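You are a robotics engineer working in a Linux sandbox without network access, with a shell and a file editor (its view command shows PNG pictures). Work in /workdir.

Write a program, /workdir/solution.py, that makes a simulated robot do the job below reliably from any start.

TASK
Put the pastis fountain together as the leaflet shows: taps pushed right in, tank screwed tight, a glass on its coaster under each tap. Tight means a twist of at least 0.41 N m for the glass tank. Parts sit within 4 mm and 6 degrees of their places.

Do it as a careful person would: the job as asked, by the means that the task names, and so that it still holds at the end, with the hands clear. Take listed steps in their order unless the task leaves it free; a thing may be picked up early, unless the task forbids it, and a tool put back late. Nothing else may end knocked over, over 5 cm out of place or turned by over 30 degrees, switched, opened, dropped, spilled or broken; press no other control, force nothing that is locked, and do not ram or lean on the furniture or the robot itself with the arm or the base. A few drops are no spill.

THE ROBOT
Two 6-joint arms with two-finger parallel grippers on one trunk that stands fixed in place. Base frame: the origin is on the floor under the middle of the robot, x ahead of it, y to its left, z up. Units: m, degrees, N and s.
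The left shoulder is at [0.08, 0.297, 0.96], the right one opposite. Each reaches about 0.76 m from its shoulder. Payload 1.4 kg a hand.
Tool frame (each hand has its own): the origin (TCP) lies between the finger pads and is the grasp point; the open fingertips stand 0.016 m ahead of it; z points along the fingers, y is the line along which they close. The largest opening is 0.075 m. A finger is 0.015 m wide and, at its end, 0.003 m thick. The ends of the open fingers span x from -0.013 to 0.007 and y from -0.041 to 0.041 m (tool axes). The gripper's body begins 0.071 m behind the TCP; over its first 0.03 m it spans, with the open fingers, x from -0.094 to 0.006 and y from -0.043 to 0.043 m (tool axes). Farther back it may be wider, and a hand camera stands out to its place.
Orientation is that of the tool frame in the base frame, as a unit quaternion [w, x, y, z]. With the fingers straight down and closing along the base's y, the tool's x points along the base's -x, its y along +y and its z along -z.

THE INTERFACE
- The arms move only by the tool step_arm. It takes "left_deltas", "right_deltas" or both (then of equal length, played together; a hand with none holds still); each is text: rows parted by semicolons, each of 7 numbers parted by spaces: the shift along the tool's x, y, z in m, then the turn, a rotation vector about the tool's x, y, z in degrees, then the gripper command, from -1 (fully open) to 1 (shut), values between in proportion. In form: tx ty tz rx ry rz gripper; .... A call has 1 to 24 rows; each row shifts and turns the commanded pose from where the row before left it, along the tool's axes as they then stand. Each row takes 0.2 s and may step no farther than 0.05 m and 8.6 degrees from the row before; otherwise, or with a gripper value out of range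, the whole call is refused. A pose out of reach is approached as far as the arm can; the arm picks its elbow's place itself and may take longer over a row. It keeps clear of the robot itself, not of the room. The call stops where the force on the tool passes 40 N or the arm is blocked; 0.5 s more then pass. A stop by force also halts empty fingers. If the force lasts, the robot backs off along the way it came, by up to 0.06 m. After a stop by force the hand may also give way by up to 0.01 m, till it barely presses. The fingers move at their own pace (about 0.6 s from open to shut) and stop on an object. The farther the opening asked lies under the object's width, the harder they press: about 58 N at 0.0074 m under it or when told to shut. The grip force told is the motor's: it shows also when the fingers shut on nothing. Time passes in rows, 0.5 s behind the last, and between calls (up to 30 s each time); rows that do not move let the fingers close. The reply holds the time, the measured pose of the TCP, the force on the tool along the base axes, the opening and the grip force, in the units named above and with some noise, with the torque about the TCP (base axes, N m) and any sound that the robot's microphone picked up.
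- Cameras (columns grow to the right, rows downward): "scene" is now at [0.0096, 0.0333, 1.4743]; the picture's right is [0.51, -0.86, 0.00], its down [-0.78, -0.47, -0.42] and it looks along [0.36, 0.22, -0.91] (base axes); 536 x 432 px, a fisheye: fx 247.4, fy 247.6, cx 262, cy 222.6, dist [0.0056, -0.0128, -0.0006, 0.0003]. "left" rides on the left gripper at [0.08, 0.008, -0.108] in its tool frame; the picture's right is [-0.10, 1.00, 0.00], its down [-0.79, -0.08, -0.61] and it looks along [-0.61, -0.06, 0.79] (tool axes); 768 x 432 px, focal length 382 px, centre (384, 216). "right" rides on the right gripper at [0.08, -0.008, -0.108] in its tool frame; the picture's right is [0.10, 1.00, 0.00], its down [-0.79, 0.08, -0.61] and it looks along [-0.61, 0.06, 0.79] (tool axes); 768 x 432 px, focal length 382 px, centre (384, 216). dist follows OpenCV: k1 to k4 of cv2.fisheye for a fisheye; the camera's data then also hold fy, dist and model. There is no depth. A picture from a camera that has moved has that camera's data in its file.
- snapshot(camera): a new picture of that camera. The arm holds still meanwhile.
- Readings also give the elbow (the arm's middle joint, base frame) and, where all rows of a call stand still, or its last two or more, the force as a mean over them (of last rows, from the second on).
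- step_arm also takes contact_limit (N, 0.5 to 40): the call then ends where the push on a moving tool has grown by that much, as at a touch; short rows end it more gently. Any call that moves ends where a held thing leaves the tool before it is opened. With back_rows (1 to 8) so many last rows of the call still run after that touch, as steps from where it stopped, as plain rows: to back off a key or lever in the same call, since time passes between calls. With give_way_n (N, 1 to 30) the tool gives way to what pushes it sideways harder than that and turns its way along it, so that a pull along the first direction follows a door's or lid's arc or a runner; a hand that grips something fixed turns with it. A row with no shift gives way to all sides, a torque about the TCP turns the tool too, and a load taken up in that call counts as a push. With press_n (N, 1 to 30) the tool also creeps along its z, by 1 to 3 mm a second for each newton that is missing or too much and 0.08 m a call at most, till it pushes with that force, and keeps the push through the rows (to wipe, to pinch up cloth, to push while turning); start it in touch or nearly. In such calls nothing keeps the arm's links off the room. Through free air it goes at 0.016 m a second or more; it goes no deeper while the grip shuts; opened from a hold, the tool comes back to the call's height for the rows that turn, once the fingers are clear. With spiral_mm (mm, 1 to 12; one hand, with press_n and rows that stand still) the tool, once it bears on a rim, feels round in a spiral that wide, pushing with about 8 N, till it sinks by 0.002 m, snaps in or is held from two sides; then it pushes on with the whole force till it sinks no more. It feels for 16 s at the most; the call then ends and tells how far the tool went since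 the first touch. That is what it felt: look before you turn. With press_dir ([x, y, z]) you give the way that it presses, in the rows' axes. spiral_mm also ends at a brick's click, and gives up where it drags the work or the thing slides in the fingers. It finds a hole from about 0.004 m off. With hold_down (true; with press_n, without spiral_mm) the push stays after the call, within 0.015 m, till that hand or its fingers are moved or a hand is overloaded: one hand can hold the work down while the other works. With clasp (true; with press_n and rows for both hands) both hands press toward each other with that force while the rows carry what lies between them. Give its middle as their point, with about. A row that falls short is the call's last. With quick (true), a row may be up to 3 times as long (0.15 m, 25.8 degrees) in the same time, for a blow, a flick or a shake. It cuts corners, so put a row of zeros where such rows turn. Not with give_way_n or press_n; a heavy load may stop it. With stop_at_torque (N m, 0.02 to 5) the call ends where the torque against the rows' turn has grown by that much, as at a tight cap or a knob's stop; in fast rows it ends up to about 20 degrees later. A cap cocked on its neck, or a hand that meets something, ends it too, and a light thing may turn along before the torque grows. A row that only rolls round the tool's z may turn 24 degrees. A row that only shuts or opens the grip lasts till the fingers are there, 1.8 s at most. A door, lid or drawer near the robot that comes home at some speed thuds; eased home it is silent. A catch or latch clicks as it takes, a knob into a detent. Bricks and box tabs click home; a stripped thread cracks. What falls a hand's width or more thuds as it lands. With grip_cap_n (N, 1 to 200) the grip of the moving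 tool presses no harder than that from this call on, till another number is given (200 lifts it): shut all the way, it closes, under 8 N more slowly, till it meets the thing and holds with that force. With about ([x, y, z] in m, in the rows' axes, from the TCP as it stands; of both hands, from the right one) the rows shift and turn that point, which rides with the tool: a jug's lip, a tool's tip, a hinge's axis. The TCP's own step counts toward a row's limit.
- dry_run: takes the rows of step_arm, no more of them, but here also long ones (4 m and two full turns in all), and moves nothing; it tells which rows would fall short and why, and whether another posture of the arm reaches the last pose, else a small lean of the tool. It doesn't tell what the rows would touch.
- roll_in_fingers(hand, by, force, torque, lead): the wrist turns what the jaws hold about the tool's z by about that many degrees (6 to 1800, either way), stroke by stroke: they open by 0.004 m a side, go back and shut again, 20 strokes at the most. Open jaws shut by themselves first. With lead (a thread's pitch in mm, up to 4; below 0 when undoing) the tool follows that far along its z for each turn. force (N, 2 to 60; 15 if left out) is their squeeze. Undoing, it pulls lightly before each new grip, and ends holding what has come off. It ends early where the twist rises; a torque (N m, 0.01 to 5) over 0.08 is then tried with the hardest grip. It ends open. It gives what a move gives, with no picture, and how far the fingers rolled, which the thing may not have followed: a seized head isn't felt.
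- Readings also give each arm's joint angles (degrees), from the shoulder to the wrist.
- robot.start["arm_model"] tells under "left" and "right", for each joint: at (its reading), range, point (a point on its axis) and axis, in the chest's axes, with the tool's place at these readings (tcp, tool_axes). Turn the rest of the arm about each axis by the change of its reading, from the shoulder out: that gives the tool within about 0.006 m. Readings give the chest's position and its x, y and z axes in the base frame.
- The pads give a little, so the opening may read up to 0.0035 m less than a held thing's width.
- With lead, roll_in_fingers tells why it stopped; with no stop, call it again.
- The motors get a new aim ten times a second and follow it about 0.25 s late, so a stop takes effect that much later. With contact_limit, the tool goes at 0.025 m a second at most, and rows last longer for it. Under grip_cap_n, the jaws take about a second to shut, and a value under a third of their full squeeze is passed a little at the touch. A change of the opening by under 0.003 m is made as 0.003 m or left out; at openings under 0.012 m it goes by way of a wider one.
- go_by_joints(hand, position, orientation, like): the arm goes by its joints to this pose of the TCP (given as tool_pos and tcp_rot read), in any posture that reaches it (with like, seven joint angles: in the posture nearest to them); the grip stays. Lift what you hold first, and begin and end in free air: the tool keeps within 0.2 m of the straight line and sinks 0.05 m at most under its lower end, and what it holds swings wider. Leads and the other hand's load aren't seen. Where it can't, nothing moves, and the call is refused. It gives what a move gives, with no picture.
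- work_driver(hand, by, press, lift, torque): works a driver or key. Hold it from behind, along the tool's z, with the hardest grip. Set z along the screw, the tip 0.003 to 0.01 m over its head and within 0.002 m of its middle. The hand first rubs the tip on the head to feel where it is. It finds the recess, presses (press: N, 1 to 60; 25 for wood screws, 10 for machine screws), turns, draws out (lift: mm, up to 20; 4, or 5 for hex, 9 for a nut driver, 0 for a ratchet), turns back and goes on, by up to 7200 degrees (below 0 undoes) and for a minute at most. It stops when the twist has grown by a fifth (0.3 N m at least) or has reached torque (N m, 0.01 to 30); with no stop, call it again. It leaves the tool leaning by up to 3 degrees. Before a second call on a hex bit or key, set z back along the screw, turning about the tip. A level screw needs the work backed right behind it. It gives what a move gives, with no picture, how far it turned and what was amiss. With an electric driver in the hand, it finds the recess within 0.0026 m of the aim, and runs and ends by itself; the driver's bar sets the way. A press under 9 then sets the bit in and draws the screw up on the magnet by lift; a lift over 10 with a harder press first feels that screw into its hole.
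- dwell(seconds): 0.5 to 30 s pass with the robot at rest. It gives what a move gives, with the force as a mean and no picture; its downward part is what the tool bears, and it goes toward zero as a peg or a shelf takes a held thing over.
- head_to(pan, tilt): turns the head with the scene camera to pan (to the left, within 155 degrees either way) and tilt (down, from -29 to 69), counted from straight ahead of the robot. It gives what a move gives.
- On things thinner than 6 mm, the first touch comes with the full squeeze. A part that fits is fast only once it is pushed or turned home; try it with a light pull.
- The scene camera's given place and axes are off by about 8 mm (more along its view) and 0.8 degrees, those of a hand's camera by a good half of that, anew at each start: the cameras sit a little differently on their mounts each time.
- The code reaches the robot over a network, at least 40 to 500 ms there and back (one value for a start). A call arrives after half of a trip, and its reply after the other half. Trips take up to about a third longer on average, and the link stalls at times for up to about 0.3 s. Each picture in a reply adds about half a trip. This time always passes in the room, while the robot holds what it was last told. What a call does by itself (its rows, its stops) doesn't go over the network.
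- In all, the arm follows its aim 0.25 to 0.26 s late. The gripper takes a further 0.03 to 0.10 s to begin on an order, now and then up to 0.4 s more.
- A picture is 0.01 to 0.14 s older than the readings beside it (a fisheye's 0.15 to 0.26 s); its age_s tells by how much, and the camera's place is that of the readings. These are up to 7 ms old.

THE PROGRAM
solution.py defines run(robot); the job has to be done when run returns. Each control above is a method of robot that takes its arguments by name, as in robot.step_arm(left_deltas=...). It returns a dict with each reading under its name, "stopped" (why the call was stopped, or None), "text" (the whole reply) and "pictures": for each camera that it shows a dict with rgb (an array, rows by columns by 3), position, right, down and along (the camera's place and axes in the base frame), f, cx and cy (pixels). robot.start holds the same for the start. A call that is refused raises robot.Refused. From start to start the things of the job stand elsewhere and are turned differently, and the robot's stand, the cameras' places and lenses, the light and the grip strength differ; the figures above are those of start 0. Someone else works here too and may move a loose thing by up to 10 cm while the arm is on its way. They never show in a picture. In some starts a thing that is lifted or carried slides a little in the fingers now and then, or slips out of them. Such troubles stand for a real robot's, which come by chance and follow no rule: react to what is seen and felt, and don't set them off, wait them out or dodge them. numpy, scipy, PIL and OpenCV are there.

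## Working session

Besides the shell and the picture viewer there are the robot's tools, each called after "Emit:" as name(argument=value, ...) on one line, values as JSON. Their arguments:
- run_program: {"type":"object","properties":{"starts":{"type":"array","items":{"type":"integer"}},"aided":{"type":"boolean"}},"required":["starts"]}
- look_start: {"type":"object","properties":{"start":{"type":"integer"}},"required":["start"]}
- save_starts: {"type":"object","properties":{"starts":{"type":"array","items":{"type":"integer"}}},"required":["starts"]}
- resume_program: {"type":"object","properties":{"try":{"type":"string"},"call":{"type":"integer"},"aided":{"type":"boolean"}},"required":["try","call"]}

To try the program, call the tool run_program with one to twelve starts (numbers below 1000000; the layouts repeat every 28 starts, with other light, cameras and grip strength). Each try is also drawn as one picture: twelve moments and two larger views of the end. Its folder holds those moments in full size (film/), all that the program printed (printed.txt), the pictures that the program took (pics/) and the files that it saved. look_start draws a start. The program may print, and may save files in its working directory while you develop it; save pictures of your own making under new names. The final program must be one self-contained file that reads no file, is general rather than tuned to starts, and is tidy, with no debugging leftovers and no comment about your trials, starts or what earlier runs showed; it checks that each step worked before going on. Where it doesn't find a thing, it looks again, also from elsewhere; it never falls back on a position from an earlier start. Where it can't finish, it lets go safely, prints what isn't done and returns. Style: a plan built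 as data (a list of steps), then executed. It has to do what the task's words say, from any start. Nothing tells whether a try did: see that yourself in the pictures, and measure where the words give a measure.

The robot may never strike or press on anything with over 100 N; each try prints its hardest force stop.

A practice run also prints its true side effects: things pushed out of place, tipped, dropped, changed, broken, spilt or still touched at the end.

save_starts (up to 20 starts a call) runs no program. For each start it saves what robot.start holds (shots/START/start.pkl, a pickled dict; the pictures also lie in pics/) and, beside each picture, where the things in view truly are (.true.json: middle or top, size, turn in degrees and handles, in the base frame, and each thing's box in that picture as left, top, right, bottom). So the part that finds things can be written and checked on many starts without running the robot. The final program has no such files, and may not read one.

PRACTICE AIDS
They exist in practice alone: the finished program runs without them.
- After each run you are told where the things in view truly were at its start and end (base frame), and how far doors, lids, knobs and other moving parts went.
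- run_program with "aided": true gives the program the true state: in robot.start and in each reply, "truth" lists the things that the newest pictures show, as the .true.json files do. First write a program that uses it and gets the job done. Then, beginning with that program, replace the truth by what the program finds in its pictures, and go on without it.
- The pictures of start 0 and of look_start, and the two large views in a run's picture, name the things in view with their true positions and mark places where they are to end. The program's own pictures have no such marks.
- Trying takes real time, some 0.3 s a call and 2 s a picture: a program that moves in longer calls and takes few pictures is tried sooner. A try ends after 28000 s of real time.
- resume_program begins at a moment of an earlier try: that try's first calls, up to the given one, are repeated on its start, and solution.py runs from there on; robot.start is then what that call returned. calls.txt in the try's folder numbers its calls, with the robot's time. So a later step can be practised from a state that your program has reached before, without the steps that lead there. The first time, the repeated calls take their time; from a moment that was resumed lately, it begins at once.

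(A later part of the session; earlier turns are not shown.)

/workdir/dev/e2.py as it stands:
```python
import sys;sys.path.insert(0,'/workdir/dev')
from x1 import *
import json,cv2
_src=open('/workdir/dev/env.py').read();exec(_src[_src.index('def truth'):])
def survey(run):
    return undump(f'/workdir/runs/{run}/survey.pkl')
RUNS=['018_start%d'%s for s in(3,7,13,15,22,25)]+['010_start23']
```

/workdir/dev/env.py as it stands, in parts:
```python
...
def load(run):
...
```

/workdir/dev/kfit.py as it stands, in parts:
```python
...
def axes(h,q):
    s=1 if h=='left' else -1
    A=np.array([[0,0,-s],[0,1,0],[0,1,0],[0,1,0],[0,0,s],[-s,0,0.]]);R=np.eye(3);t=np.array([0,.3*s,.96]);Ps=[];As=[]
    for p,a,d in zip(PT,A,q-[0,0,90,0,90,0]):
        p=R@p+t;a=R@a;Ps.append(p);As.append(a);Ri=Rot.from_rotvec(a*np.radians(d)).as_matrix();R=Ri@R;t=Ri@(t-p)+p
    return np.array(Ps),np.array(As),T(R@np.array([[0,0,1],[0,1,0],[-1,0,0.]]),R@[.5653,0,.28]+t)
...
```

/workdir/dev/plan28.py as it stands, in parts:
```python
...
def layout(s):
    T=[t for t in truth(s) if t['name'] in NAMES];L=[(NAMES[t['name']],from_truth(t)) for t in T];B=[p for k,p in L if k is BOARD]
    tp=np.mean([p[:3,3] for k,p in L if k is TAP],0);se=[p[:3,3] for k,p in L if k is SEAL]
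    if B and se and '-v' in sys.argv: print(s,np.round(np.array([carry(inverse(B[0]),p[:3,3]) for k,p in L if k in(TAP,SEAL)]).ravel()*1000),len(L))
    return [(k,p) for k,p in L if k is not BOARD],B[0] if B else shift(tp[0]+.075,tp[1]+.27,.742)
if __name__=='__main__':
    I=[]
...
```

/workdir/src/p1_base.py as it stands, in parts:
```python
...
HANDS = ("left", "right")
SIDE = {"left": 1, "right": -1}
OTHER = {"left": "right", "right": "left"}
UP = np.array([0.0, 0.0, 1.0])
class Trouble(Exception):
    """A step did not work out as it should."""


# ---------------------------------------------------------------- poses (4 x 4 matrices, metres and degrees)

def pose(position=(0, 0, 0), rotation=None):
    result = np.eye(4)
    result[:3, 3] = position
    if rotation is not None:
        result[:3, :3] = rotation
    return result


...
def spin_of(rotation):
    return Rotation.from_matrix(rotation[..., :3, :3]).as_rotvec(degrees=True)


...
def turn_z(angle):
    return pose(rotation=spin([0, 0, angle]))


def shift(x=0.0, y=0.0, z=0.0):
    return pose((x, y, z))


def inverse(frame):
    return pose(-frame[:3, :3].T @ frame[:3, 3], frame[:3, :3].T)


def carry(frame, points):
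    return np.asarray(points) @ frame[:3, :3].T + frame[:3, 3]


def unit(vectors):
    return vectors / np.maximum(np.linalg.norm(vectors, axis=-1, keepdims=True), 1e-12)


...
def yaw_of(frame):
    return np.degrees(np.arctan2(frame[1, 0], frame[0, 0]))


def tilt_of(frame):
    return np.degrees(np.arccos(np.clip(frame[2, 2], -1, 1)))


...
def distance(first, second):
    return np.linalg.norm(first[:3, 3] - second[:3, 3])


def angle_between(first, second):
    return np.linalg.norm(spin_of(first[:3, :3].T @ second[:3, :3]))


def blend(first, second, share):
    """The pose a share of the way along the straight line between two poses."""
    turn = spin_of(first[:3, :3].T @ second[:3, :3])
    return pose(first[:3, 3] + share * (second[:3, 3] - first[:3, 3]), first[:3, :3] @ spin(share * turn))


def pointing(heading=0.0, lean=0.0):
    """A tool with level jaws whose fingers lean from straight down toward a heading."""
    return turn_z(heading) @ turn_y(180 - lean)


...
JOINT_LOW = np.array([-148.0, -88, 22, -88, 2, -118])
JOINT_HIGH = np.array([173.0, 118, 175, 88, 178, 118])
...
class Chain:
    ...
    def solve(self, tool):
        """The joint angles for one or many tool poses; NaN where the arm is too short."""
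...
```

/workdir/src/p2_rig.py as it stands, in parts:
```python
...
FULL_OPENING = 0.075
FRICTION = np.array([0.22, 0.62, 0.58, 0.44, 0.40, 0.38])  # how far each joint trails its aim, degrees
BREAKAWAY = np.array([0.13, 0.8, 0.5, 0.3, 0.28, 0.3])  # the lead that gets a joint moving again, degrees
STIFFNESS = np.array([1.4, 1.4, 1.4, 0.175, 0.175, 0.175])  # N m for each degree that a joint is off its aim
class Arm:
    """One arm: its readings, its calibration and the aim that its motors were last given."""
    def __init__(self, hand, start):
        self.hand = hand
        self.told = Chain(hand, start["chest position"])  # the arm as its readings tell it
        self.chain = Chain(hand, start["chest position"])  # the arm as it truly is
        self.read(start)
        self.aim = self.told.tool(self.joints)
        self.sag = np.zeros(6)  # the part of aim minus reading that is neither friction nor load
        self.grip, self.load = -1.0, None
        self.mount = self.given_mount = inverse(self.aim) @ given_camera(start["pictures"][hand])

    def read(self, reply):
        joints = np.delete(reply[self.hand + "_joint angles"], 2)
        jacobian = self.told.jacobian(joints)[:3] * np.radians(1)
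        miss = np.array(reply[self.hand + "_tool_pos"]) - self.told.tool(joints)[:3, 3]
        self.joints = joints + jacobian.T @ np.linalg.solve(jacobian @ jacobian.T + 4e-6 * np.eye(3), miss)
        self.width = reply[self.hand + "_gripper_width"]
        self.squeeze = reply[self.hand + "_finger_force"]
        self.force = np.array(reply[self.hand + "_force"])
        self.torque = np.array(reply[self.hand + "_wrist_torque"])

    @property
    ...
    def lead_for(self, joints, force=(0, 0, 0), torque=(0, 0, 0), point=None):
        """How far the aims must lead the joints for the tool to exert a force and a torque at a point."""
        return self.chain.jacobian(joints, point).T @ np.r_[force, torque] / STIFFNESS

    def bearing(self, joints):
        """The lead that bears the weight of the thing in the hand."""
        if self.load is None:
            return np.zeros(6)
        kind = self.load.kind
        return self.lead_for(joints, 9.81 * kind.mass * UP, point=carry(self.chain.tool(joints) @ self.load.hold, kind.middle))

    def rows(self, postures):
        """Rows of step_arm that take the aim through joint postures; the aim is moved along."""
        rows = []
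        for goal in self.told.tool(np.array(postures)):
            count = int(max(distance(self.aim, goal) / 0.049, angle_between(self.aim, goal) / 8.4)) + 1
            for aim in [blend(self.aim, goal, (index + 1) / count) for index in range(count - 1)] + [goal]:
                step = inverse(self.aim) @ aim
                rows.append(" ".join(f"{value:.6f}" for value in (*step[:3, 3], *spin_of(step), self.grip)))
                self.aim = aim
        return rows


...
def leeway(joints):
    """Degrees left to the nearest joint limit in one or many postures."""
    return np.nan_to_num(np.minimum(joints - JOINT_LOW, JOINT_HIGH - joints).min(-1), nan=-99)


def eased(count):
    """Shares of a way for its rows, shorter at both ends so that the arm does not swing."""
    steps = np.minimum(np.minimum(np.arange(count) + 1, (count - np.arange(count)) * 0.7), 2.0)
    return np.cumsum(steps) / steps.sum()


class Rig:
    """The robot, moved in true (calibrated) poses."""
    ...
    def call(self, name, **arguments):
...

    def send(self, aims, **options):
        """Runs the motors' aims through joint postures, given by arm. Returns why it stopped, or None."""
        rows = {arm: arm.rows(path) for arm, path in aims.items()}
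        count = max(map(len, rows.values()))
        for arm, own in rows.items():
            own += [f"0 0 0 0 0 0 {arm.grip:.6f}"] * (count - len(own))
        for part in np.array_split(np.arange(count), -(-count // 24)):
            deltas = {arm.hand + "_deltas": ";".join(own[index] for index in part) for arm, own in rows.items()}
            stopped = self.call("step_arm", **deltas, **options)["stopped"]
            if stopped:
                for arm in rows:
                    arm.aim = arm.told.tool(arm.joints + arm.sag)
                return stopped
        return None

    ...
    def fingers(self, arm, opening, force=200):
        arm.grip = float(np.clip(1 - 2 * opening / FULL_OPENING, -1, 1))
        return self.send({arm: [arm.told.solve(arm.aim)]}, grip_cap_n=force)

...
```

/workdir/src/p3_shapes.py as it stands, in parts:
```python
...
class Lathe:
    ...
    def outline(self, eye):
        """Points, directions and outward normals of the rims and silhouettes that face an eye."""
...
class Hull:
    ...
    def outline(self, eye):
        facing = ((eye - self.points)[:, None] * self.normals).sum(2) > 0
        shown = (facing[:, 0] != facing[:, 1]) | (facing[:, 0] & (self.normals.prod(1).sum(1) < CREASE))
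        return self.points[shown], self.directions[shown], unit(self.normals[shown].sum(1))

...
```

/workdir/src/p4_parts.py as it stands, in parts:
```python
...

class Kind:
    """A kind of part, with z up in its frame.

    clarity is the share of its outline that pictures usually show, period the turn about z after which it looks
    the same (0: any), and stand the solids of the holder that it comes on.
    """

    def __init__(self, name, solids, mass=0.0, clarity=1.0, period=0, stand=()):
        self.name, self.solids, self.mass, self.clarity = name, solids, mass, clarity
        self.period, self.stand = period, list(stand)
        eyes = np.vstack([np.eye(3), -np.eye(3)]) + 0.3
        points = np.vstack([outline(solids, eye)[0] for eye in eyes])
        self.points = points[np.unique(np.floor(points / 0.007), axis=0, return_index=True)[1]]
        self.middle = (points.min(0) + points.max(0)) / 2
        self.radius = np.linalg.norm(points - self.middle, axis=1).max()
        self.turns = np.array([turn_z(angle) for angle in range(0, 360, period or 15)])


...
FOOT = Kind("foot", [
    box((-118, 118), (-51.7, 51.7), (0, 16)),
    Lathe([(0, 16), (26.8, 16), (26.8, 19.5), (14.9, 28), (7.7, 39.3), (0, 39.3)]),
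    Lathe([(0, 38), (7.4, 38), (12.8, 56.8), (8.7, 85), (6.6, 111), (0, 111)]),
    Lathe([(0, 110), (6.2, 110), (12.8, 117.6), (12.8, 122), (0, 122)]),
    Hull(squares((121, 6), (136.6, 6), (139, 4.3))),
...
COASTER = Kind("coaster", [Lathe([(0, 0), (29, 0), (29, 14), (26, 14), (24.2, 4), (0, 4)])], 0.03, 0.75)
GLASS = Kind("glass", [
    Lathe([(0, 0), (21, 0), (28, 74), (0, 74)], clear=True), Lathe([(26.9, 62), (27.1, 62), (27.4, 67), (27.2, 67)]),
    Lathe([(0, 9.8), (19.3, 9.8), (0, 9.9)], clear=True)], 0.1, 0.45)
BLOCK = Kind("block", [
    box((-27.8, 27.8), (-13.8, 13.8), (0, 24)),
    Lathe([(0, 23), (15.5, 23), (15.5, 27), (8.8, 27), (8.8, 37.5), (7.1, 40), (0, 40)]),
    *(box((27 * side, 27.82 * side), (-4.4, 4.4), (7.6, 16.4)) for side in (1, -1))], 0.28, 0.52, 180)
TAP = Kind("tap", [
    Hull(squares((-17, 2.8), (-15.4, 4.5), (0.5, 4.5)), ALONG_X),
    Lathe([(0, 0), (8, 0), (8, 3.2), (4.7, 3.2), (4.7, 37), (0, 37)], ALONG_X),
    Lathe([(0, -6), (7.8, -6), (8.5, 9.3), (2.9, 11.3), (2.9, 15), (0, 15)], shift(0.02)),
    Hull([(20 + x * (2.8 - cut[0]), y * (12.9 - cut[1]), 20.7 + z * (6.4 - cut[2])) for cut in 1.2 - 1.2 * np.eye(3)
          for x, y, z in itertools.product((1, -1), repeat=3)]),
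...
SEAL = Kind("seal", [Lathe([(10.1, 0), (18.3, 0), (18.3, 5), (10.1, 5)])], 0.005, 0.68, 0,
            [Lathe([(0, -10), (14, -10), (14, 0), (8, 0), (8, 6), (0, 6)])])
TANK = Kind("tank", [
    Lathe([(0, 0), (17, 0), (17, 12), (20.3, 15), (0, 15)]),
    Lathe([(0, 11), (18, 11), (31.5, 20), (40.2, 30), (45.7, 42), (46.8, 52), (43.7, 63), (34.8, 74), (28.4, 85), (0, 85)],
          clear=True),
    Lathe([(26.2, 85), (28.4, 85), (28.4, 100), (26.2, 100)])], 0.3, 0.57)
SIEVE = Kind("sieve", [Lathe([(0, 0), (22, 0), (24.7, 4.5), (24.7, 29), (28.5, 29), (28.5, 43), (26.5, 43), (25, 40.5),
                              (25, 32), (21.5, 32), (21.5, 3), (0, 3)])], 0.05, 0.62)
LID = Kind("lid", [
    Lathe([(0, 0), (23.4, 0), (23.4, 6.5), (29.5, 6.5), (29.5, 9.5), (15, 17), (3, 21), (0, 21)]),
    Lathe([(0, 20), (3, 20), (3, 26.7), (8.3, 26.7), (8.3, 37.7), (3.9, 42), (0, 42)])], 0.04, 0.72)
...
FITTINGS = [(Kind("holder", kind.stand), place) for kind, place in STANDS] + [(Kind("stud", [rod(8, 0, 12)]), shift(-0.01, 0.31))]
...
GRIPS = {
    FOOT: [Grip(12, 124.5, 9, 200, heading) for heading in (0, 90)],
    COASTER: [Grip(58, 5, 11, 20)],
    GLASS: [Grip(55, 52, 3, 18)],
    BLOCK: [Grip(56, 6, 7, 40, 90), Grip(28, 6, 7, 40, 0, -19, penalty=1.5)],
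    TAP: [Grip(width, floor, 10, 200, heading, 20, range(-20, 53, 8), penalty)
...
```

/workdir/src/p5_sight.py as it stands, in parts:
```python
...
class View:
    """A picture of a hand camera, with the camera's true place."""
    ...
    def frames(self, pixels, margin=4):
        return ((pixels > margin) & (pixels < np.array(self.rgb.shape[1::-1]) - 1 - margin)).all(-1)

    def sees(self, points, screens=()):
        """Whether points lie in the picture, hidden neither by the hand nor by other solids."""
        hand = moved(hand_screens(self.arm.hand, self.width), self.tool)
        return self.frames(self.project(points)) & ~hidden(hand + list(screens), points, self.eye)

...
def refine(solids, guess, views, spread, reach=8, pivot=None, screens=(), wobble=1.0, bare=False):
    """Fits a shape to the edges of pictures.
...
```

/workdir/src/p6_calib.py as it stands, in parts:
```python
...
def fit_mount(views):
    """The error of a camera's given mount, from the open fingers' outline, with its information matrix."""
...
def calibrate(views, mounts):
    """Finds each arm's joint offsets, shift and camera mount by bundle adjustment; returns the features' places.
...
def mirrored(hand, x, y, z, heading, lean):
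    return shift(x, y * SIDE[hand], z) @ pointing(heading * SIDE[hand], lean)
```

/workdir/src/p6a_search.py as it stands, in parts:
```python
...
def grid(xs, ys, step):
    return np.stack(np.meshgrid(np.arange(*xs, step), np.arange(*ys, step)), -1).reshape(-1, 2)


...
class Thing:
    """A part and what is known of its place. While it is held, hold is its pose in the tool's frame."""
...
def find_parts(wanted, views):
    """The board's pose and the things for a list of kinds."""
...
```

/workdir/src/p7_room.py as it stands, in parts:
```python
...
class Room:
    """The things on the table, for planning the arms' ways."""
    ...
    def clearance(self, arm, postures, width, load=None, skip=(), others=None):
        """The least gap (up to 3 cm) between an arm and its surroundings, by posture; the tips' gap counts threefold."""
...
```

```bash
cd /workdir && git init -q . 2>/dev/null; printf 'runs/\nshots/\npics/\nstart0/\ndev/ck/\n*.png\n__pycache__/\n' > .gitignore; git add -A >/dev/null 2>&1; git -c user.name=me -c user.email=a@b commit -qm "finder" ; python3 - <<'E'
s=open('src/p1_base.py').read()
s=s.replace('''    """A step did not work out as it should."""
''','''    """A step did not work out as it should."""


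class Missing(Trouble):
    """A thing is not where it was taken to be."""

    def __init__(self, thing):
        super().__init__(f"the {thing.kind.name} is not where it was")
        self.thing = thing
''')
s=s.replace('''def blend(first''','''def displaced(frames, offsets):
    """One or many poses, shifted along the base axes."""
    result = frames.copy()
    result[..., :3, 3] += offsets
    return result


def blend(first''')
open('src/p1_base.py','w').write(s)

s=open('src/p2_rig.py').read()
s=s.replace('''    def rows(self''','''    def twist(self, way, axis):
        """The torque that the tool exerts about the z axis of a frame, after its joints have moved a way."""
        torques = (self.lag - self.sag - np.sign(way) * FRICTION) * STIFFNESS
        levers = self.chain.jacobian(self.joints, axis[:3, 3]).T
        doubt = np.diag([1.5, 1.5, 3, 0.15, 0.15, 2]) ** 2
        noise = np.diag(0.6 * FRICTION * STIFFNESS) ** 2
        return (doubt @ levers.T @ np.linalg.solve(levers @ doubt @ levers.T + noise, torques))[3:] @ axis[:3, 2]

    def rows(self''')
s=s[:s.index("    def send(self")]+'''    def send(self, arm, aims, **options):
        """Runs an arm's motors through joint aims; raises where the move is stopped."""
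        rows = arm.rows(np.clip(aims, JOINT_LOW - [0, 0, 6, 0, 0, 0], JOINT_HIGH))
        for part in np.array_split(rows, -(-len(rows) // 24)):
            stopped = self.call("step_arm", **{arm.hand + "_deltas": ";".join(part)}, **options)["stopped"]
            if stopped:
                arm.aim = arm.told.tool(arm.joints + arm.sag)
                if arm.load and "left the tool" in stopped:
                    raise Missing(arm.unload())
                raise Trouble(f"the {arm.hand} arm was stopped: {stopped}")

    def follow(self, arm, postures, push=None):
        """Takes the joints through postures, leading each by its friction.

        In touch with something, push is a further lead; in free air it is None, and the sag is learnt.
        """
        anchor, way, aims = arm.joints, np.zeros(6), []
        lead = np.clip(arm.lag - arm.bearing(anchor) - arm.sag, -FRICTION, FRICTION)
        for posture in postures:
            moving = abs(posture - anchor) > 0.04
            way = np.where(moving, np.sign(posture - anchor), way)
            anchor, lead = np.where(moving, posture, anchor), np.where(moving, way * FRICTION, lead)
            aims.append(posture + lead + arm.sag + arm.bearing(posture) + (0 if push is None else push))
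        self.send(arm, aims)
        if push is None:
            self.learn(arm, np.where(way != 0, postures[-1] - arm.joints, 0))

    @staticmethod
    def learn(arm, miss):
        arm.sag = arm.sag + 0.35 * miss + 0.6 * (miss - np.clip(miss, -0.3, 0.3))

    def line(self, arm, goal, step=0.02, push=None):
        """Moves the tool straight to a pose."""
        start = arm.tool
        length = max(distance(start, goal) / step, angle_between(start, goal) / 6)
        postures = arm.chain.solve(np.array([blend(start, goal, share) for share in eased(int(length + 1.9))]))
        if leeway(postures).min() < -3:
            raise Trouble(f"the {arm.hand} hand cannot reach along its way")
        self.follow(arm, postures, push)

    def settle(self, arm, goal, tolerance=0.0006, point=(0, 0, 0), tries=6):
        """Corrects the tool's pose in free air until a point of it (in tool axes) is where it should be."""
        for _ in range(tries):
            tool = arm.tool
            miss = np.r_[carry(goal, point) - carry(tool, point), np.radians(spin_of(goal @ inverse(tool))) * 0.04]
            if np.linalg.norm(miss) < tolerance:
                return
            jacobian = arm.chain.jacobian(arm.joints, carry(tool, point)) * np.radians(np.repeat([1, 0.04], 3))[:, None]
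            reluctance = np.diag(np.array([0.3, 1.6, 0.6, 0.25, 0.2, 0.1]) / 1000) ** 2
            step = np.linalg.solve(jacobian.T @ jacobian + reluctance, jacobian.T @ miss)
            posture = arm.joints + step
            self.send(arm, [posture + arm.sag + arm.bearing(posture) + BREAKAWAY * np.tanh(step / 0.12)])
            self.learn(arm, posture - arm.joints)

    def press(self, arm, force=(0, 0, 0), point=None):
        """Eases the aims over until the tool, where it stands, exerts only a force at a point."""
        lead = arm.sag + arm.lead_for(arm.joints, force, point=point)
        self.send(arm, arm.joints + np.linspace(arm.lag, lead, 4)[1:])

    def fingers(self, arm, opening, force=200):
        arm.grip = float(np.clip(1 - 2 * opening / FULL_OPENING, -1, 1))
        self.send(arm, [arm.told.solve(arm.aim)], grip_cap_n=force)

    def picture(self, arm):
        arm.view = View(arm, self.call("snapshot", camera=arm.hand)["pictures"][arm.hand])
        return arm.view
'''
s=s.replace('''        self.grip, self.load = -1.0, None
''','''        self.opening, self.load, self.view = FULL_OPENING, None, None
''').replace("        self.read(start)\n        self.aim = self.told.tool(self.joints)\n        self.sag = np.zeros(6)  # the part of aim minus reading that is neither friction nor load\n        self.opening, self.load, self.view = FULL_OPENING, None, None\n",
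"        self.opening, self.load, self.view = FULL_OPENING, None, None\n        self.read(start)\n        self.aim = self.told.tool(self.joints)\n        self.sag = np.zeros(6)  # the part of aim minus reading that is neither friction nor load\n")
s=s.replace('''        self.torque = np.array(reply[self.hand + "_wrist_torque"])
''','''        if self.load:
            self.load.place = self.tool @ self.load.hold

    def unload(self):
        thing, self.load, self.load.hold = self.load, None, None
        return thing
''')
s=s.replace("        thing, self.load, self.load.hold = self.load, None, None\n","        thing, self.load = self.load, None\n        thing.hold = None\n")
s=s.replace('''        self.squeeze = reply[self.hand + "_finger_force"]
        self.force = np.array(reply[self.hand + "_force"])
''','')
s=s.replace("        rows = []\n        for goal in self.told","        rows, grip = [], 1 - 2 * self.opening / FULL_OPENING\n        for goal in self.told").replace("*spin_of(step), self.grip)","*spin_of(step), grip)")
s=s.replace("        arm.grip = float(np.clip(1 - 2 * opening / FULL_OPENING, -1, 1))\n","        arm.opening = opening\n")
open('src/p2_rig.py','w').write(s)
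E
cat > src/p8_holds.py <<'E'


# ---------------------------------------------------------------- choosing holds, and a place for the foot

STAND_OFF = 0.04  # how far back along the fingers a hand stops before it takes a thing
LIFT = 0.03


def strain(arm, tools, way_out, room=None, opening=FULL_OPENING, skip=()):
    """How awkward it is to stand at tool poses, to back off along the fingers and to leave by a way out.

    Given a room, nearness to the things in it counts as well.
    """
    postures = arm.chain.solve(np.array([tools, tools @ shift(z=-STAND_OFF), displaced(tools, way_out)]))
    free = leeway(postures).min(0)
    costs = 8 / np.maximum(free, 1) + ((postures[0, ..., 4] - 90) / 50) ** 2 + (postures[0, ..., 5] / 110) ** 2
    costs[free < 3] = np.inf
    usable = np.isfinite(costs)
    if room and usable.any():
        gaps = room.clearance(arm, postures[:, usable].reshape(-1, 6), opening, skip=skip).reshape(3, -1).min(0)
        costs[usable] += np.where(gaps > 0.002, 0.008 / np.maximum(gaps, 0.002), np.inf)
    return costs


def over_sweep(costs, sweep, axis):
    """For each turn of a round part, the worst of its cost and the costs of a clockwise sweep from there."""
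    return np.max([np.roll(costs, count, axis) for count in range(sweep // TURN_STEP + 1)], 0)


class Hold:
    """A way for an arm to take a thing; tool is given in the thing's frame."""

    def __init__(self, cost, arm, thing, grip, tool):
        self.cost, self.arm, self.thing, self.grip, self.tool = cost, arm, thing, grip, tool


def hold_table(room, thing, step, seats, wary):
    """Holds on a thing, with the cost of each for taking it to each of the seats; if wary, with the room around them."""
    holds, table = [], []
    ways_out = (seats[:, :3, :3] @ step.out * step.hover)[:, None, None]
    for arm, grip in itertools.product(room.arms.values(), GRIPS[thing.kind]):
        other, tools = room.arms[OTHER[arm.hand]], thing.kind.turns[:, None] @ grip.tools
        taking = strain(arm, thing.place @ tools, LIFT * UP, room, grip.opening, [other])
        usable = np.isfinite(taking.min(0))
        if usable.any():
            putting = strain(arm, seats[:, None, None] @ tools[:, usable], ways_out, wary and room, grip.opening, [thing, other])
            own = (taking.min(0) + grip.penalty + ((grip.leans - 25) / 25) ** 2)[usable]
            table.append(own + over_sweep(putting, step.sweep, 1).min(1))
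            holds += [Hold(0, arm, thing, grip, tools[np.argmin(taking[:, lean]), lean]) for lean in np.flatnonzero(usable)]
    return holds, np.hstack(table) if table else np.zeros((len(seats), 0))


def best_hold(room, thing, step, seat):
    holds, table = hold_table(room, thing, step, seat[None], True)
    if not np.isfinite(table).any():
        raise Trouble(f"no hand can bring the {thing.kind.name} to its place")
    return holds[np.argmin(table[0])]


def sharing_costs(room, things, steps, seats):
    """For each way to share things out among steps, and each of the steps' seats: the cost of all these steps."""
    costs = {(thing, step): hold_table(room, thing, step, seats[step], False)[1].min(1, initial=np.inf)
             for thing in things for step in steps}
    orders = list(itertools.permutations(things))
    return orders, np.array([sum(costs[pair] for pair in zip(order, steps)) for order in orders])


def free_places(room, thing, spots, yaws):
    """Places on the board over some spots where a thing would stand free, and the gap around it at each."""
    places = room.board @ np.array([shift(*spot) @ turn_z(yaw) for spot in spots for yaw in yaws])
    rim = thing.kind.points[np.hypot(*thing.kind.points[:, :2].T) > 0.5 * np.hypot(*thing.kind.points[:, :2].T).max()]
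    points = rim[::2, :2] @ places[:, :2, :2].transpose(0, 2, 1) + places[:, None, :2, 3]
    gaps = np.full(len(places), np.inf)
    for other in room.things:
        if other is not thing:
            walls = ConvexHull(carry(other.place, other.kind.points)[:, :2]).equations
            inside = np.einsum("nji,nj->ni", places[:, :3, :3], other.middle * [1, 1, 0] + [0, 0, room.board[2, 3] + 0.008] - places[:, :3, 3])
            gaps = np.min([gaps, (points @ walls[:, :2].T + walls[:, 2]).max(2).min(1), gap(thing.kind.solids, inside)], 0)
    return places, gaps


def foot_costs(room, places, steps):
    """How awkward the work of some steps is, for each of many places of the foot."""
    costs = np.zeros(len(places))
    for kind in sorted(dict.fromkeys(step.kind for step in steps), key=lambda own: own is not TAP):
        own, usable = [step for step in steps if step.kind is kind], np.isfinite(costs)
        things = [thing for thing in room.things if thing.kind is kind]
        if usable.any():
            costs[usable] += sharing_costs(room, things, own, {step: places[usable] @ step.on_foot for step in own})[1].min(0)
    return costs
E
python3 - <<'E'
s=open('/workdir/src/p4_parts.py').read()
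s=s.replace('class Kind:','TURN_STEP = 15  # degrees between the turns in which a round part is tried\n\n\nclass Kind:').replace("period or 15","period or TURN_STEP")
open('/workdir/src/p4_parts.py','w').write(s)
E
cat > src/p9_job.py <<'E'


# ---------------------------------------------------------------- the job

TIGHT = 0.72  # N m to screw the tank to, well over the 0.41 asked for
PITCH = 0.0025


class Step:
    """A step of the leaflet: a part goes on a seat, which is given in the frame of an earlier step's part.

    The part enters against the direction out, over a depth, and is pressed home with a force in N.
    A screwed part ends lower by the length of its thread, and its hand has to be free to sweep some degrees.
    """

    def __init__(self, name, action, kind, base=None, seat=np.eye(4), depth=0.0, force=2.0, out=UP, thread=0.0, sweep=0):
        self.name, self.action, self.kind, self.base, self.seat = name, action, kind, base, seat
        self.depth, self.force, self.out, self.thread, self.sweep = depth, force, np.array(out, float), thread, sweep
        self.hover = depth + thread + 0.02
        self.on_foot = base.on_foot @ seat if base else seat


class Job:
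    """Carries out the steps of a plan."""

    def __init__(self, robot, plan):
        self.rig, self.plan = Rig(robot), plan
        self.room = Room(self.rig.arms)
        self.parts = {}  # the thing that was chosen for each step

    # moving about

    def other(self, arm):
        return self.rig.arms[OTHER[arm.hand]]

    def move(self, arm, tool):
        self.rig.follow(arm, self.room.way(arm, arm.chain.solve(tool)))

    def park(self, arm):
        parked = mirrored(arm.hand, *PARKED)
        if distance(arm.tool, parked) > 0.03:
            self.move(arm, parked)

    # looking

    def survey(self):
        """Looks over the table with both hands, calibrates the arms and finds the parts."""
        views = []
        for arm in self.rig.arms.values():
            self.rig.line(self.other(arm), mirrored(OTHER[arm.hand], *PARKED), 0.03)
            for outlook in SURVEY:
                self.rig.line(arm, mirrored(arm.hand, *outlook), 0.03)
                views.append(self.rig.picture(arm))
        calibrate(views, {hand: fit_mount([view for view in views if view.arm.hand == hand]) for hand in HANDS})
        self.room.board, things = find_parts([step.kind for step in self.plan], views)
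        self.room.things = things + [Thing(kind, self.room.board @ place) for kind, place in FITTINGS]

    def screens(self, thing):
        return [solid for other in self.room.things if other is not thing and other.kind.mass
                and np.linalg.norm(other.middle - thing.middle) < 0.2 for solid in other.solids]

    def refit(self, thing, view, doubt=0.003):
        """Corrects the place of a thing that stands still from a picture."""
        slant = 4 if tilt_of(thing.place) > 8 else 0.7
        fit = refine(thing.shape, thing.place, [view], [doubt, doubt, doubt * 0.6, slant, slant, 2], 16,
                     pose(thing.middle), self.screens(thing))
        if fit.support < 0.55 * thing.kind.clarity:
            raise Missing(thing)
        thing.place = fit.place

    def refit_load(self, arm, view):
        """Corrects the pose of the thing in a hand from a picture."""
        thing = arm.load
        spread = [0.002, 0.0005, 0.002, 1.5, 4, 2] if view.arm is arm else [0.002, 0.002, 0.002, 2, 3, 2]
        fit = refine(thing.shape, thing.place, [view], spread, 14, arm.tool @ thing.grip.pad, self.screens(thing))
        if fit.support < 0.45 * thing.kind.clarity:
            raise Trouble(f"the {thing.kind.name} does not show in the hand")
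        thing.place, thing.hold = fit.place, inverse(arm.tool) @ fit.place

    def watch(self, arm, thing):
        """Brings a hand's camera to where it shows a thing from the side."""
        tools = np.array([shift(*thing.middle) @ turn_z(SIDE[arm.hand] * -heading) @ shift(-back, 0, 0.035) @ pointing(0, lean)
                          for heading in range(30, 121, 15) for back in (0.11, 0.14) for lean in (25, 35, 45)])
        costs = strain(arm, tools, 0, self.room, skip=[self.other(arm)])
        view = copy.copy(arm.view)
        for index in np.flatnonzero(np.isfinite(costs)):
            view.camera, view.width = tools[index] @ arm.mount, FULL_OPENING
            points = carry(thing.place, outline(thing.shape, carry(inverse(thing.place), view.eye))[0])
            costs[index] += 6 * (1 - view.sees(points, self.screens(thing)).mean()) + 2 * abs(unit(view.eye - thing.middle)[0])
        if not np.isfinite(costs.min()):
            raise Trouble(f"the {thing.kind.name} cannot be seen from the side")
        self.rig.fingers(arm, FULL_OPENING)
        self.move(arm, tools[np.argmin(costs)])

    def seat(self, step):
        return self.parts[step.base].place @ step.seat

    def offset(self, step):
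        """How far a step's part is out of its seat, aside of it and turned from it."""
        error = inverse(self.seat(step)) @ self.parts[step].place
        out = error[:3, 3] @ step.out
        turned = min(angle_between(error, turn) for turn in step.kind.turns) if step.kind.period else tilt_of(error)
        return out, np.linalg.norm(error[:3, 3] - out * step.out), turned

    def check(self, step, view):
        """Raises unless a picture shows a step's part in its seat."""
        self.refit(self.parts[step.base], view, 0.002)
        self.refit(self.parts[step], view, 0.002)
        out, aside, turned = self.offset(step)
        if out > 0.002 or aside > 0.0032 or turned > 5:
            raise Trouble(f"the {step.kind.name} is not in its seat")

    # handling

    def take(self, hold):
        arm, thing, grip = hold.arm, hold.thing, hold.grip
        self.rig.fingers(arm, grip.opening)
        self.move(arm, thing.place @ hold.tool @ shift(z=-STAND_OFF))
        self.refit(thing, self.rig.picture(arm))
        goal = thing.place @ hold.tool
        if distance(arm.tool, goal @ shift(z=-STAND_OFF)) > 0.004:
            self.rig.line(arm, goal @ shift(z=-STAND_OFF))
        self.rig.line(arm, goal, 0.015)
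        self.rig.settle(arm, goal, 0.001)
        self.rig.fingers(arm, 0, grip.force)
        if not -0.005 < arm.width - grip.width < 0.003:
            self.release(arm, grip)
            raise Missing(thing)
        arm.load, thing.grip, thing.hold, thing.on_stand = thing, grip, inverse(hold.tool), False
        self.rig.line(arm, shift(z=LIFT) @ goal, 0.012)
        self.refit_load(arm, self.rig.picture(arm))

    def release(self, arm, grip):
        if arm.load:
            arm.unload()
        self.rig.fingers(arm, grip.opening)
        self.rig.line(arm, arm.tool @ shift(z=-STAND_OFF), 0.015)

    def best_turn(self, arm, step, seat, skip):
        """The turn on its seat in which the thing in a hand is easiest to put there."""
        thing = arm.load
        costs = strain(arm, seat @ thing.kind.turns @ inverse(thing.hold), seat[:3, :3] @ step.out * step.hover,
                       self.room, thing.grip.opening, skip)
        costs = over_sweep(costs, step.sweep, 0)
        if not np.isfinite(costs.min()):
            raise Trouble(f"the {thing.kind.name} cannot be put in its place as it is held")
        return thing.kind.turns[np.argmin(costs)]

    def set_down(self, arm, step, place):
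        """Stands the thing in a hand on the board."""
        thing = arm.load
        goal = place @ self.best_turn(arm, step, place, ()) @ inverse(thing.hold)
        self.move(arm, shift(z=LIFT) @ goal)
        self.rig.line(arm, goal, 0.006, push=0)
        self.rig.press(arm, -1.0 * UP)
        self.release(arm, thing.grip)
        self.refit(thing, self.rig.picture(arm), 0.005)

    def insert(self, arm, step, watcher):
        """Puts the thing in a hand on its seat, guided by a watching hand's camera, and keeps hold of it."""
        thing, base = arm.load, self.parts[step.base]
        turn = self.best_turn(arm, step, self.seat(step), ())

        def tool_at(out):
            return self.seat(step) @ shift(*step.out * (step.thread + out)) @ turn @ inverse(thing.hold)

        def look():
            view = self.rig.picture(watcher)
            self.refit_load(arm, view)
            self.refit(base, view)

        self.move(arm, tool_at(step.depth + 0.02))
        for _ in range(3):
            look()
            self.rig.line(arm, tool_at(step.depth + 0.006), 0.01)
            for _ in range(3):
                self.rig.settle(arm, tool_at(step.depth + 0.005), point=thing.hold[:3, 3])
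                look()
                if self.offset(step)[1] < 0.001:
                    break
            self.rig.line(arm, tool_at(-0.001), 0.005, push=0)
            self.rig.press(arm, -step.force * self.seat(step)[:3, :3] @ step.out, thing.place[:3, 3])
            self.rig.press(arm)
            look()
            out, aside, _ = self.offset(step)
            if out - step.thread < 0.002 and aside < 0.003:
                return
            self.rig.line(arm, tool_at(step.depth + 0.012), 0.008)
        raise Trouble(f"the {thing.kind.name} does not go into its seat")

    def choose(self, step):
        """The hold on the part for a step; of like parts, the one that leaves the least trouble in all."""
        if step not in self.parts:
            steps = [own for own in self.plan if own.kind is step.kind and own not in self.parts]
            things = [thing for thing in self.room.things if thing.kind is step.kind and thing not in self.parts.values()]
            if len(things) > 1:
                orders, costs = sharing_costs(self.room, things, steps, {own: self.seat(own)[None] for own in steps})
                things = orders[np.argmin(costs)]
            self.parts[step] = things[0]
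        return best_hold(self.room, self.parts[step], step, self.seat(step))

    # the actions of the plan

    def stand(self, step):
        """Stands the foot where the hands can do the later steps."""
        foot = self.parts[step] = next(thing for thing in self.room.things if thing.kind is step.kind)
        later = [own for own in self.plan if own.base]
        places, gaps = free_places(self.room, foot, grid((-0.09, 0.07), (-0.16, 0.17), 0.015), range(-90, 90, 10))
        places, gaps = places[gaps > 0.012], gaps[gaps > 0.012]
        costs = foot_costs(self.room, places, later) + 0.02 / gaps
        places, costs = places[np.isfinite(costs)], costs[np.isfinite(costs)]
        foot.place = foot.place @ turn_z(180 * (foot.place[0, 0] < 0))
        if foot_costs(self.room, foot.place[None], later)[0] < costs.min(initial=np.inf) + 2:
            return
        costs = costs + 0.5 * hold_table(self.room, foot, step, places, False)[1].min(1, initial=np.inf)
        if not np.isfinite(costs).any():
            raise Trouble("there is no place for the foot where the taps can be reached")
        place = places[np.argmin(costs)]
        hold = best_hold(self.room, foot, step, place)
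        self.park(self.other(hold.arm))
        self.take(hold)
        self.set_down(hold.arm, step, place)
        foot.place = foot.place @ turn_z(180 * (foot.place[0, 0] < 0))

    def fit(self, step):
        """Takes a part and puts it on its seat."""
        hold = self.choose(step)
        arm, thing = hold.arm, hold.thing
        self.park(self.other(arm))
        self.take(hold)
        self.insert(arm, step, arm)
        self.release(arm, hold.grip)
        self.check(step, self.rig.picture(arm))
        if thing.kind.period:
            thing.place = min(thing.place @ thing.kind.turns, key=lambda own: angle_between(own, self.seat(step)))

    def screw(self, step):
        """Takes the tank, sets it on the thread and turns it tight while the other hand's camera watches."""
        hold = self.choose(step)
        arm, watcher = hold.arm, self.other(hold.arm)
        self.park(watcher)
        self.take(hold)
        self.watch(watcher, self.parts[step.base])
        self.insert(arm, step, watcher)
        self.tighten(arm, step, hold.grip)
        self.release(arm, hold.grip)
        self.check(step, self.rig.picture(watcher))

    def tighten(self, arm, step, grip):
        """Turns the part in a hand clockwise, stroke by stroke, until it resists with the torque wanted."""
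        first = arm.tool
        axis = pose(carry(first, grip.pad[:3, 3]), self.seat(step)[:3, :3])
        thing, turned, angle, twist = arm.unload(), 0, 0, 0

        def posture(angle):
            sunk = min(turned * PITCH / 360, step.thread)
            return arm.chain.solve(axis @ shift(z=-sunk) @ turn_z(-angle) @ inverse(axis) @ first)

        while twist < TIGHT:
            if turned > 360 * (step.thread / PITCH + 2.5):
                raise Trouble(f"the thread of the {thing.kind.name} does not take")
            if angle > step.sweep - 6:
                self.rig.press(arm)
                self.rig.fingers(arm, grip.width + 0.012)
                self.rig.follow(arm, [posture(angle * (1 - share)) for share in eased(14)])
                self.rig.fingers(arm, 0, grip.force)
                angle = 0
            snug = twist > 0.25
            if snug:
                self.rig.fingers(arm, 0)
            way = [posture(angle + more) for more in ((3,) if snug else (4, 8, 12))]
            before = arm.joints
            self.rig.follow(arm, way, arm.lead_for(way[-1], -step.force * UP, -snug * twist * UP, axis[:3, 3]))
            twist = -arm.twist(way[-1] - before, axis)
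            gained = -spin_of(arm.tool @ inverse(first))[2] - angle
            angle, turned = angle + gained, turned + gained
        self.rig.press(arm)
        thing.place = self.seat(step)

    def perform(self, step):
        step.action(self, step)

    def run(self):
        self.survey()
        for step in self.plan:
            self.perform(step)
        for arm in self.rig.arms.values():
            self.park(arm)


def leaflet():
    """The steps of the leaflet, in its order. The foot's x axis points away from the robot."""
    foot = Step("foot", Job.stand, FOOT)
    coasters = [Step(f"{name} coaster", Job.fit, COASTER, foot, shift(x, 0, 0.016), depth=0.002)
                for name, x in (("far", 0.072), ("near", -0.072))]
    glasses = [Step(f"{name} glass", Job.fit, GLASS, coaster, shift(z=0.004), depth=0.01)
               for name, coaster in zip(("far", "near"), coasters)]
    block = Step("tap block", Job.fit, BLOCK, foot, shift(z=0.122), depth=0.017, force=3)
    taps = [Step(f"{name} tap", Job.fit, TAP, block, turn_z(yaw) @ shift(0.028, 0, 0.012), depth=0.017, force=8, out=(1, 0, 0))
            for name, yaw in (("far", 0), ("near", 180))]
    seal = Step("seal", Job.fit, SEAL, block, shift(z=0.027), depth=0.013)
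    tank = Step("tank", Job.screw, TANK, block, shift(z=0.0314), depth=0.003, thread=0.0075, sweep=75)
    sieve = Step("sieve", Job.fit, SIEVE, tank, shift(z=0.071), depth=0.029)
    lid = Step("lid", Job.fit, LID, sieve, shift(z=0.0365), depth=0.0065)
    return [foot, *coasters, *glasses, block, *taps, seal, tank, sieve, lid]


def run(robot):
    Job(robot, leaflet()).run()
E
git rm -q --cached src/p8_job.py; rm src/p8_job.py
cat > dev/fake.py <<'E'
"""Kinematic dry run of the planner on the 28 layouts."""
from plan28 import *
class FakeRig(Rig):
    def __init__(s,start): s.arms={h:Arm(h,start) for h in HANDS};s.rows=0
    def send(s,arm,aims,**o): s.rows+=len(aims)
    def put(s,arm,q):
        arm.joints=np.array(q);arm.aim=arm.told.tool(arm.joints)
        if arm.load: arm.load.place=arm.tool@arm.load.hold
    def follow(s,arm,postures,push=None):
        if leeway(np.array(postures)).min()<0: s.notes.append('LIMIT')
        s.rows+=len(postures);s.put(arm,postures[-1])
        if arm.load and len(postures)>6 and push is None: s.top=max(s.top,(arm.chain.tool(np.array(postures))@arm.load.hold)[:,2,3].max())
    def settle(s,arm,goal,*a,**k): s.put(arm,arm.chain.solve(goal))
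    def press(s,*a,**k): pass
    def fingers(s,arm,opening,force=200): arm.opening=opening;arm.width=opening or s.want
    def picture(s,arm): return arm.view
class Fake(Job):
    def __init__(s,n,jitter=0):
        st=pickle.load(open(f'/workdir/shots/{n%28}/start.pkl','rb'));s.rig=FakeRig(st);s.plan=leaflet();s.room=Room(s.rig.arms);s.parts={};s.out=[];s.rig.notes=[];s.rig.top=0
        for h,a in s.rig.arms.items(): s.rig.put(a,a.chain.solve(mirrored(h,*PARKED)));a.view=View(a,st['pictures'][h])
        L,B=layout(n%28);s.room.board=B;s.room.things=[Thing(k,p,bool(k.stand)) for k,p in L]+[Thing(k,B@p) for k,p in FITTINGS]
        for k,p in ((BLOCK,shift(-.1,.27)),(SIEVE,shift(0,-.39)),(LID,shift(-.12,-.39)),(TANK,shift(.0,.4)),(SEAL,shift(-.115,.36,.01))):
            if not any(t.kind is k for t in s.room.things): s.room.things.append(Thing(k,B@p,bool(k.stand)))
        for t in s.room.things:
            if t.kind.mass and not t.on_stand: t.place[2,3]=.742
        s.first=[(t.kind,t.place) for t in s.room.things]
    def survey(s): pass
    def refit(s,*a,**k): pass
    def refit_load(s,*a,**k): pass
    def check(s,*a,**k): pass
    def take(s,hold):
        s.rig.want=hold.grip.width;s.out.append('%s%s%d'%(hold.thing.kind.name[:2],hold.arm.hand[0].upper(),hold.grip.leans[np.argmin([abs(t[2,2]-hold.tool[2,2])+abs(t[2,0]-hold.tool[2,0]) for t in hold.grip.tools])])+('' if hold.grip is GRIPS[hold.thing.kind][0] else "/%d"%GRIPS[hold.thing.kind].index(hold.grip)));super().take(hold)
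    def tighten(s,arm,step,grip): t=arm.unload();t.place=s.seat(step)
    def perform(s,step):
        s.step=step;step.action(s,step)
        if step.kind is FOOT: p=s.parts[step].place;s.out.append('(%.2f %.2f %d top%.0f)'%(p[0,3],p[1,3],yaw_of(p),(s.rig.top-.742)*1000*(s.rig.top>0)))
if __name__=='__main__':
    for n in eval(sys.argv[1]):
        j=Fake(n);t0=time.time()
        try: j.run();r=''
        except Trouble as e: r='FAIL %s: %s'%(j.step.name,e)
        print(n,'%.0fs'%(time.time()-t0),j.rig.rows,' '.join(j.out),set(j.rig.notes) or '',r,flush=True)
E
cd dev && export OMP_NUM_THREADS=1 && timeout 500 python3 fake.py "[0,1]"
```

```text
0 18s 752 foL20 (0.47 0.09 11 top58) coL20 coL30 glL30 glR30 blL20 taL36/2 taR28/3 seL20 taL30 siR45 liR45  
1 18s 821 foL30/1 (0.46 0.14 29 top30) coL10 coR30 glL20 glR30 blL20 taL36/2 taR28/3 seL20 taL30 siR52 liL52  bash: git: command not found
bash: git: command not found
```

```bash
cd /workdir && rm -f .gitignore; ls src; cd dev && export OMP_NUM_THREADS=1 && (timeout 550 python3 fake.py "range(2,15)" > /tmp/a.txt 2>&1 & timeout 550 python3 fake.py "range(15,28)" > /tmp/b.txt 2>&1; wait; cat /tmp/a.txt /tmp/b.txt)
```

```text
p1_base.py
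p2_rig.py
p3_shapes.py
p4_parts.py
p5_sight.py
p6_calib.py
p6a_search.py
p7_room.py
p8_holds.py
p9_job.py
2 17s 765 foL20/1 (0.43 0.16 19 top31) coL10 coL30 glL30 glR30 blL20 taL28/2 taR28/3 seL20 taL30 siR52 liL38  
3 16s 790 (0.46 0.02 -1 top-0) coL20 coR38 glL30 glR30 blL20 taR44 taR20/3 seL20 taL38 siL38 liR38  
4 15s 652 (0.50 0.12 -1 top-0) coL20 coL30 glL30 glL30 blL20 taL36/2 taL20 seL20 taL30 siR52 liL38  
5 18s 737 foL30 (0.38 0.03 0 top31) coL10 coR10 glR20 glL38 blL20 taR28 taR4/3 seL20 taL30 siR30 liR30  
6 15s 607 foL20 (0.43 0.07 10 top-0) coL10 coR30 glL20 glR30 blL30 taL28/2 taR20/3 seL30 taL30  FAIL tank: the tank cannot be put in its place as it is held
7 22s 748 foL20 (0.38 0.12 -19 top88) coL10 coL30 glL30 glL30 blL20 taR28 taL20 seL20 taL30 siR38 liL38  
8 8s 354 foL30/1 (0.47 -0.04 30 top30) coL45 coL30 glR30 glL30 blL30  FAIL far tap: no hand can bring the tap to its place
9 15s 837 foL38/1 (0.52 0.10 29 top92) coL20 coR30 glL30 glR30 blL20 taL52/2 taR28/3 seL20 taL38 siR52 liL38  
10 15s 596 foL20/1 (0.43 0.08 19 top32) coL10 coR30 glL20 glR30 blL20 taL28/2 taR20/3 seL20 taL30  FAIL tank: the tank cannot be put in its place as it is held
11 14s 737 foL30 (0.47 0.07 9 top30) coL20 coL30 glL30 glR30 blL20 taL44/2 taR28/3 seL20 taL30 siR45 liR45  
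12 16s 757 foL38 (0.48 0.08 0 top37) coL20 coL30 glL30 glR30 blL20 taL52/2 taR28/3 seL20 taL38 siR45 liR45  
13 5s 54 foL38 (0.56 0.03 10 top168)  FAIL far coaster: no hand can bring the coaster to its place
Traceback (most recent call last):
  File "/workdir/dev/fake.py", line 40, in <module>
    try: j.run();r=''
         ~~~~~^^
  File "/workdir/src/p9_job.py", line 286, in run
    self.perform(step)
    ~~~~~~~~~~~~^^^^^^
  File "/workdir/dev/fake.py", line 35, in perform
    s.step=step;step.action(s,step)
                ~~~~~~~~~~~^^^^^^^^
  File "/workdir/src/p9_job.py", line 227, in fit
    hold = self.choose(step)
  File "/workdir/src/p9_job.py", line 199, in choose
    self.parts[step] = things[0]
                       ~~~~~~^^^
IndexError: list index out of range
15 11s 637 foL38/1 (0.47 -0.00 -10 top66) coR20 coL30 glR30 glL30 blL30/1 taR44 taR20/3 seL30 taL38  FAIL tank: the tank cannot be put in its place as it is held
16 22s 625 (0.41 0.23 -2 top-0) coL10 coL30 glL30 glL20 blL10 taL28/2 taL20 seL20 taL30 siL45 liL30  
17 15s 693 (0.49 0.12 -2 top-0) coL20 coL30 glL30 glL30 blL20 taL28/2 taR36/3 seL20 taL30 siR52 liL52  
18 15s 620 foR30/1 (0.50 -0.04 -31 top30) coR20 coL30 glR30 glL20 blL30/1 taR36 taR28/3 seL30 taL45  FAIL tank: the tank cannot be put in its place as it is held
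19 16s 823 foL30/1 (0.47 -0.04 40 top56) coL45 coR45 glL30 glR30 blL30 taR28/2 taR20/3 seL30 taL45 siR38 liR38  
20 18s 766 foL30 (0.48 0.11 0 top34) coL20 coL30 glL30 glR30 blL20/1 taL44/2 taR36/3 seL20 taL30 siR52 liR52  
21 18s 750 foL30/1 (0.42 -0.01 -1 top68) coL20 coL30 glR30 glL30 blL20 taR28 taR12/3 seL20 taL30 siR30 liR30  
22 16s 784 foL30 (0.51 0.11 0 top-0) coL20 coL30 glL30 glR38 blL30 taL36/2 taR36/3 seL30 taL38 siR52 liL45  
23 15s 627 foL30/1 (0.50 0.03 19 top62) coL20 coR30 glL30 glR30 blL30 taL52/2 taR20/3 seL30 taL38  FAIL tank: the tank cannot be put in its place as it is held
24 18s 600 (0.51 0.19 7 top-0) coL20 coL30 glL30 glL30 blL20 taL36/2 taL20 seL30 taL30 siL45 liL45  
25 24s 724 foR30 (0.38 0.01 10 top35) coR10 coR45 glR30 glL30 blL20 taR28 taR4/3 seL20 taL30 siR30 liR30  
Traceback (most recent call last):
  File "/workdir/dev/fake.py", line 40, in <module>
    try: j.run();r=''
         ~~~~~^^
  File "/workdir/src/p9_job.py", line 286, in run
    self.perform(step)
    ~~~~~~~~~~~~^^^^^^
  File "/workdir/dev/fake.py", line 35, in perform
    s.step=step;step.action(s,step)
                ~~~~~~~~~~~^^^^^^^^
  File "/workdir/src/p9_job.py", line 227, in fit
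    hold = self.choose(step)
  File "/workdir/src/p9_job.py", line 199, in choose
    self.parts[step] = things[0]
                       ~~~~~~^^^
IndexError: list index out of range
```

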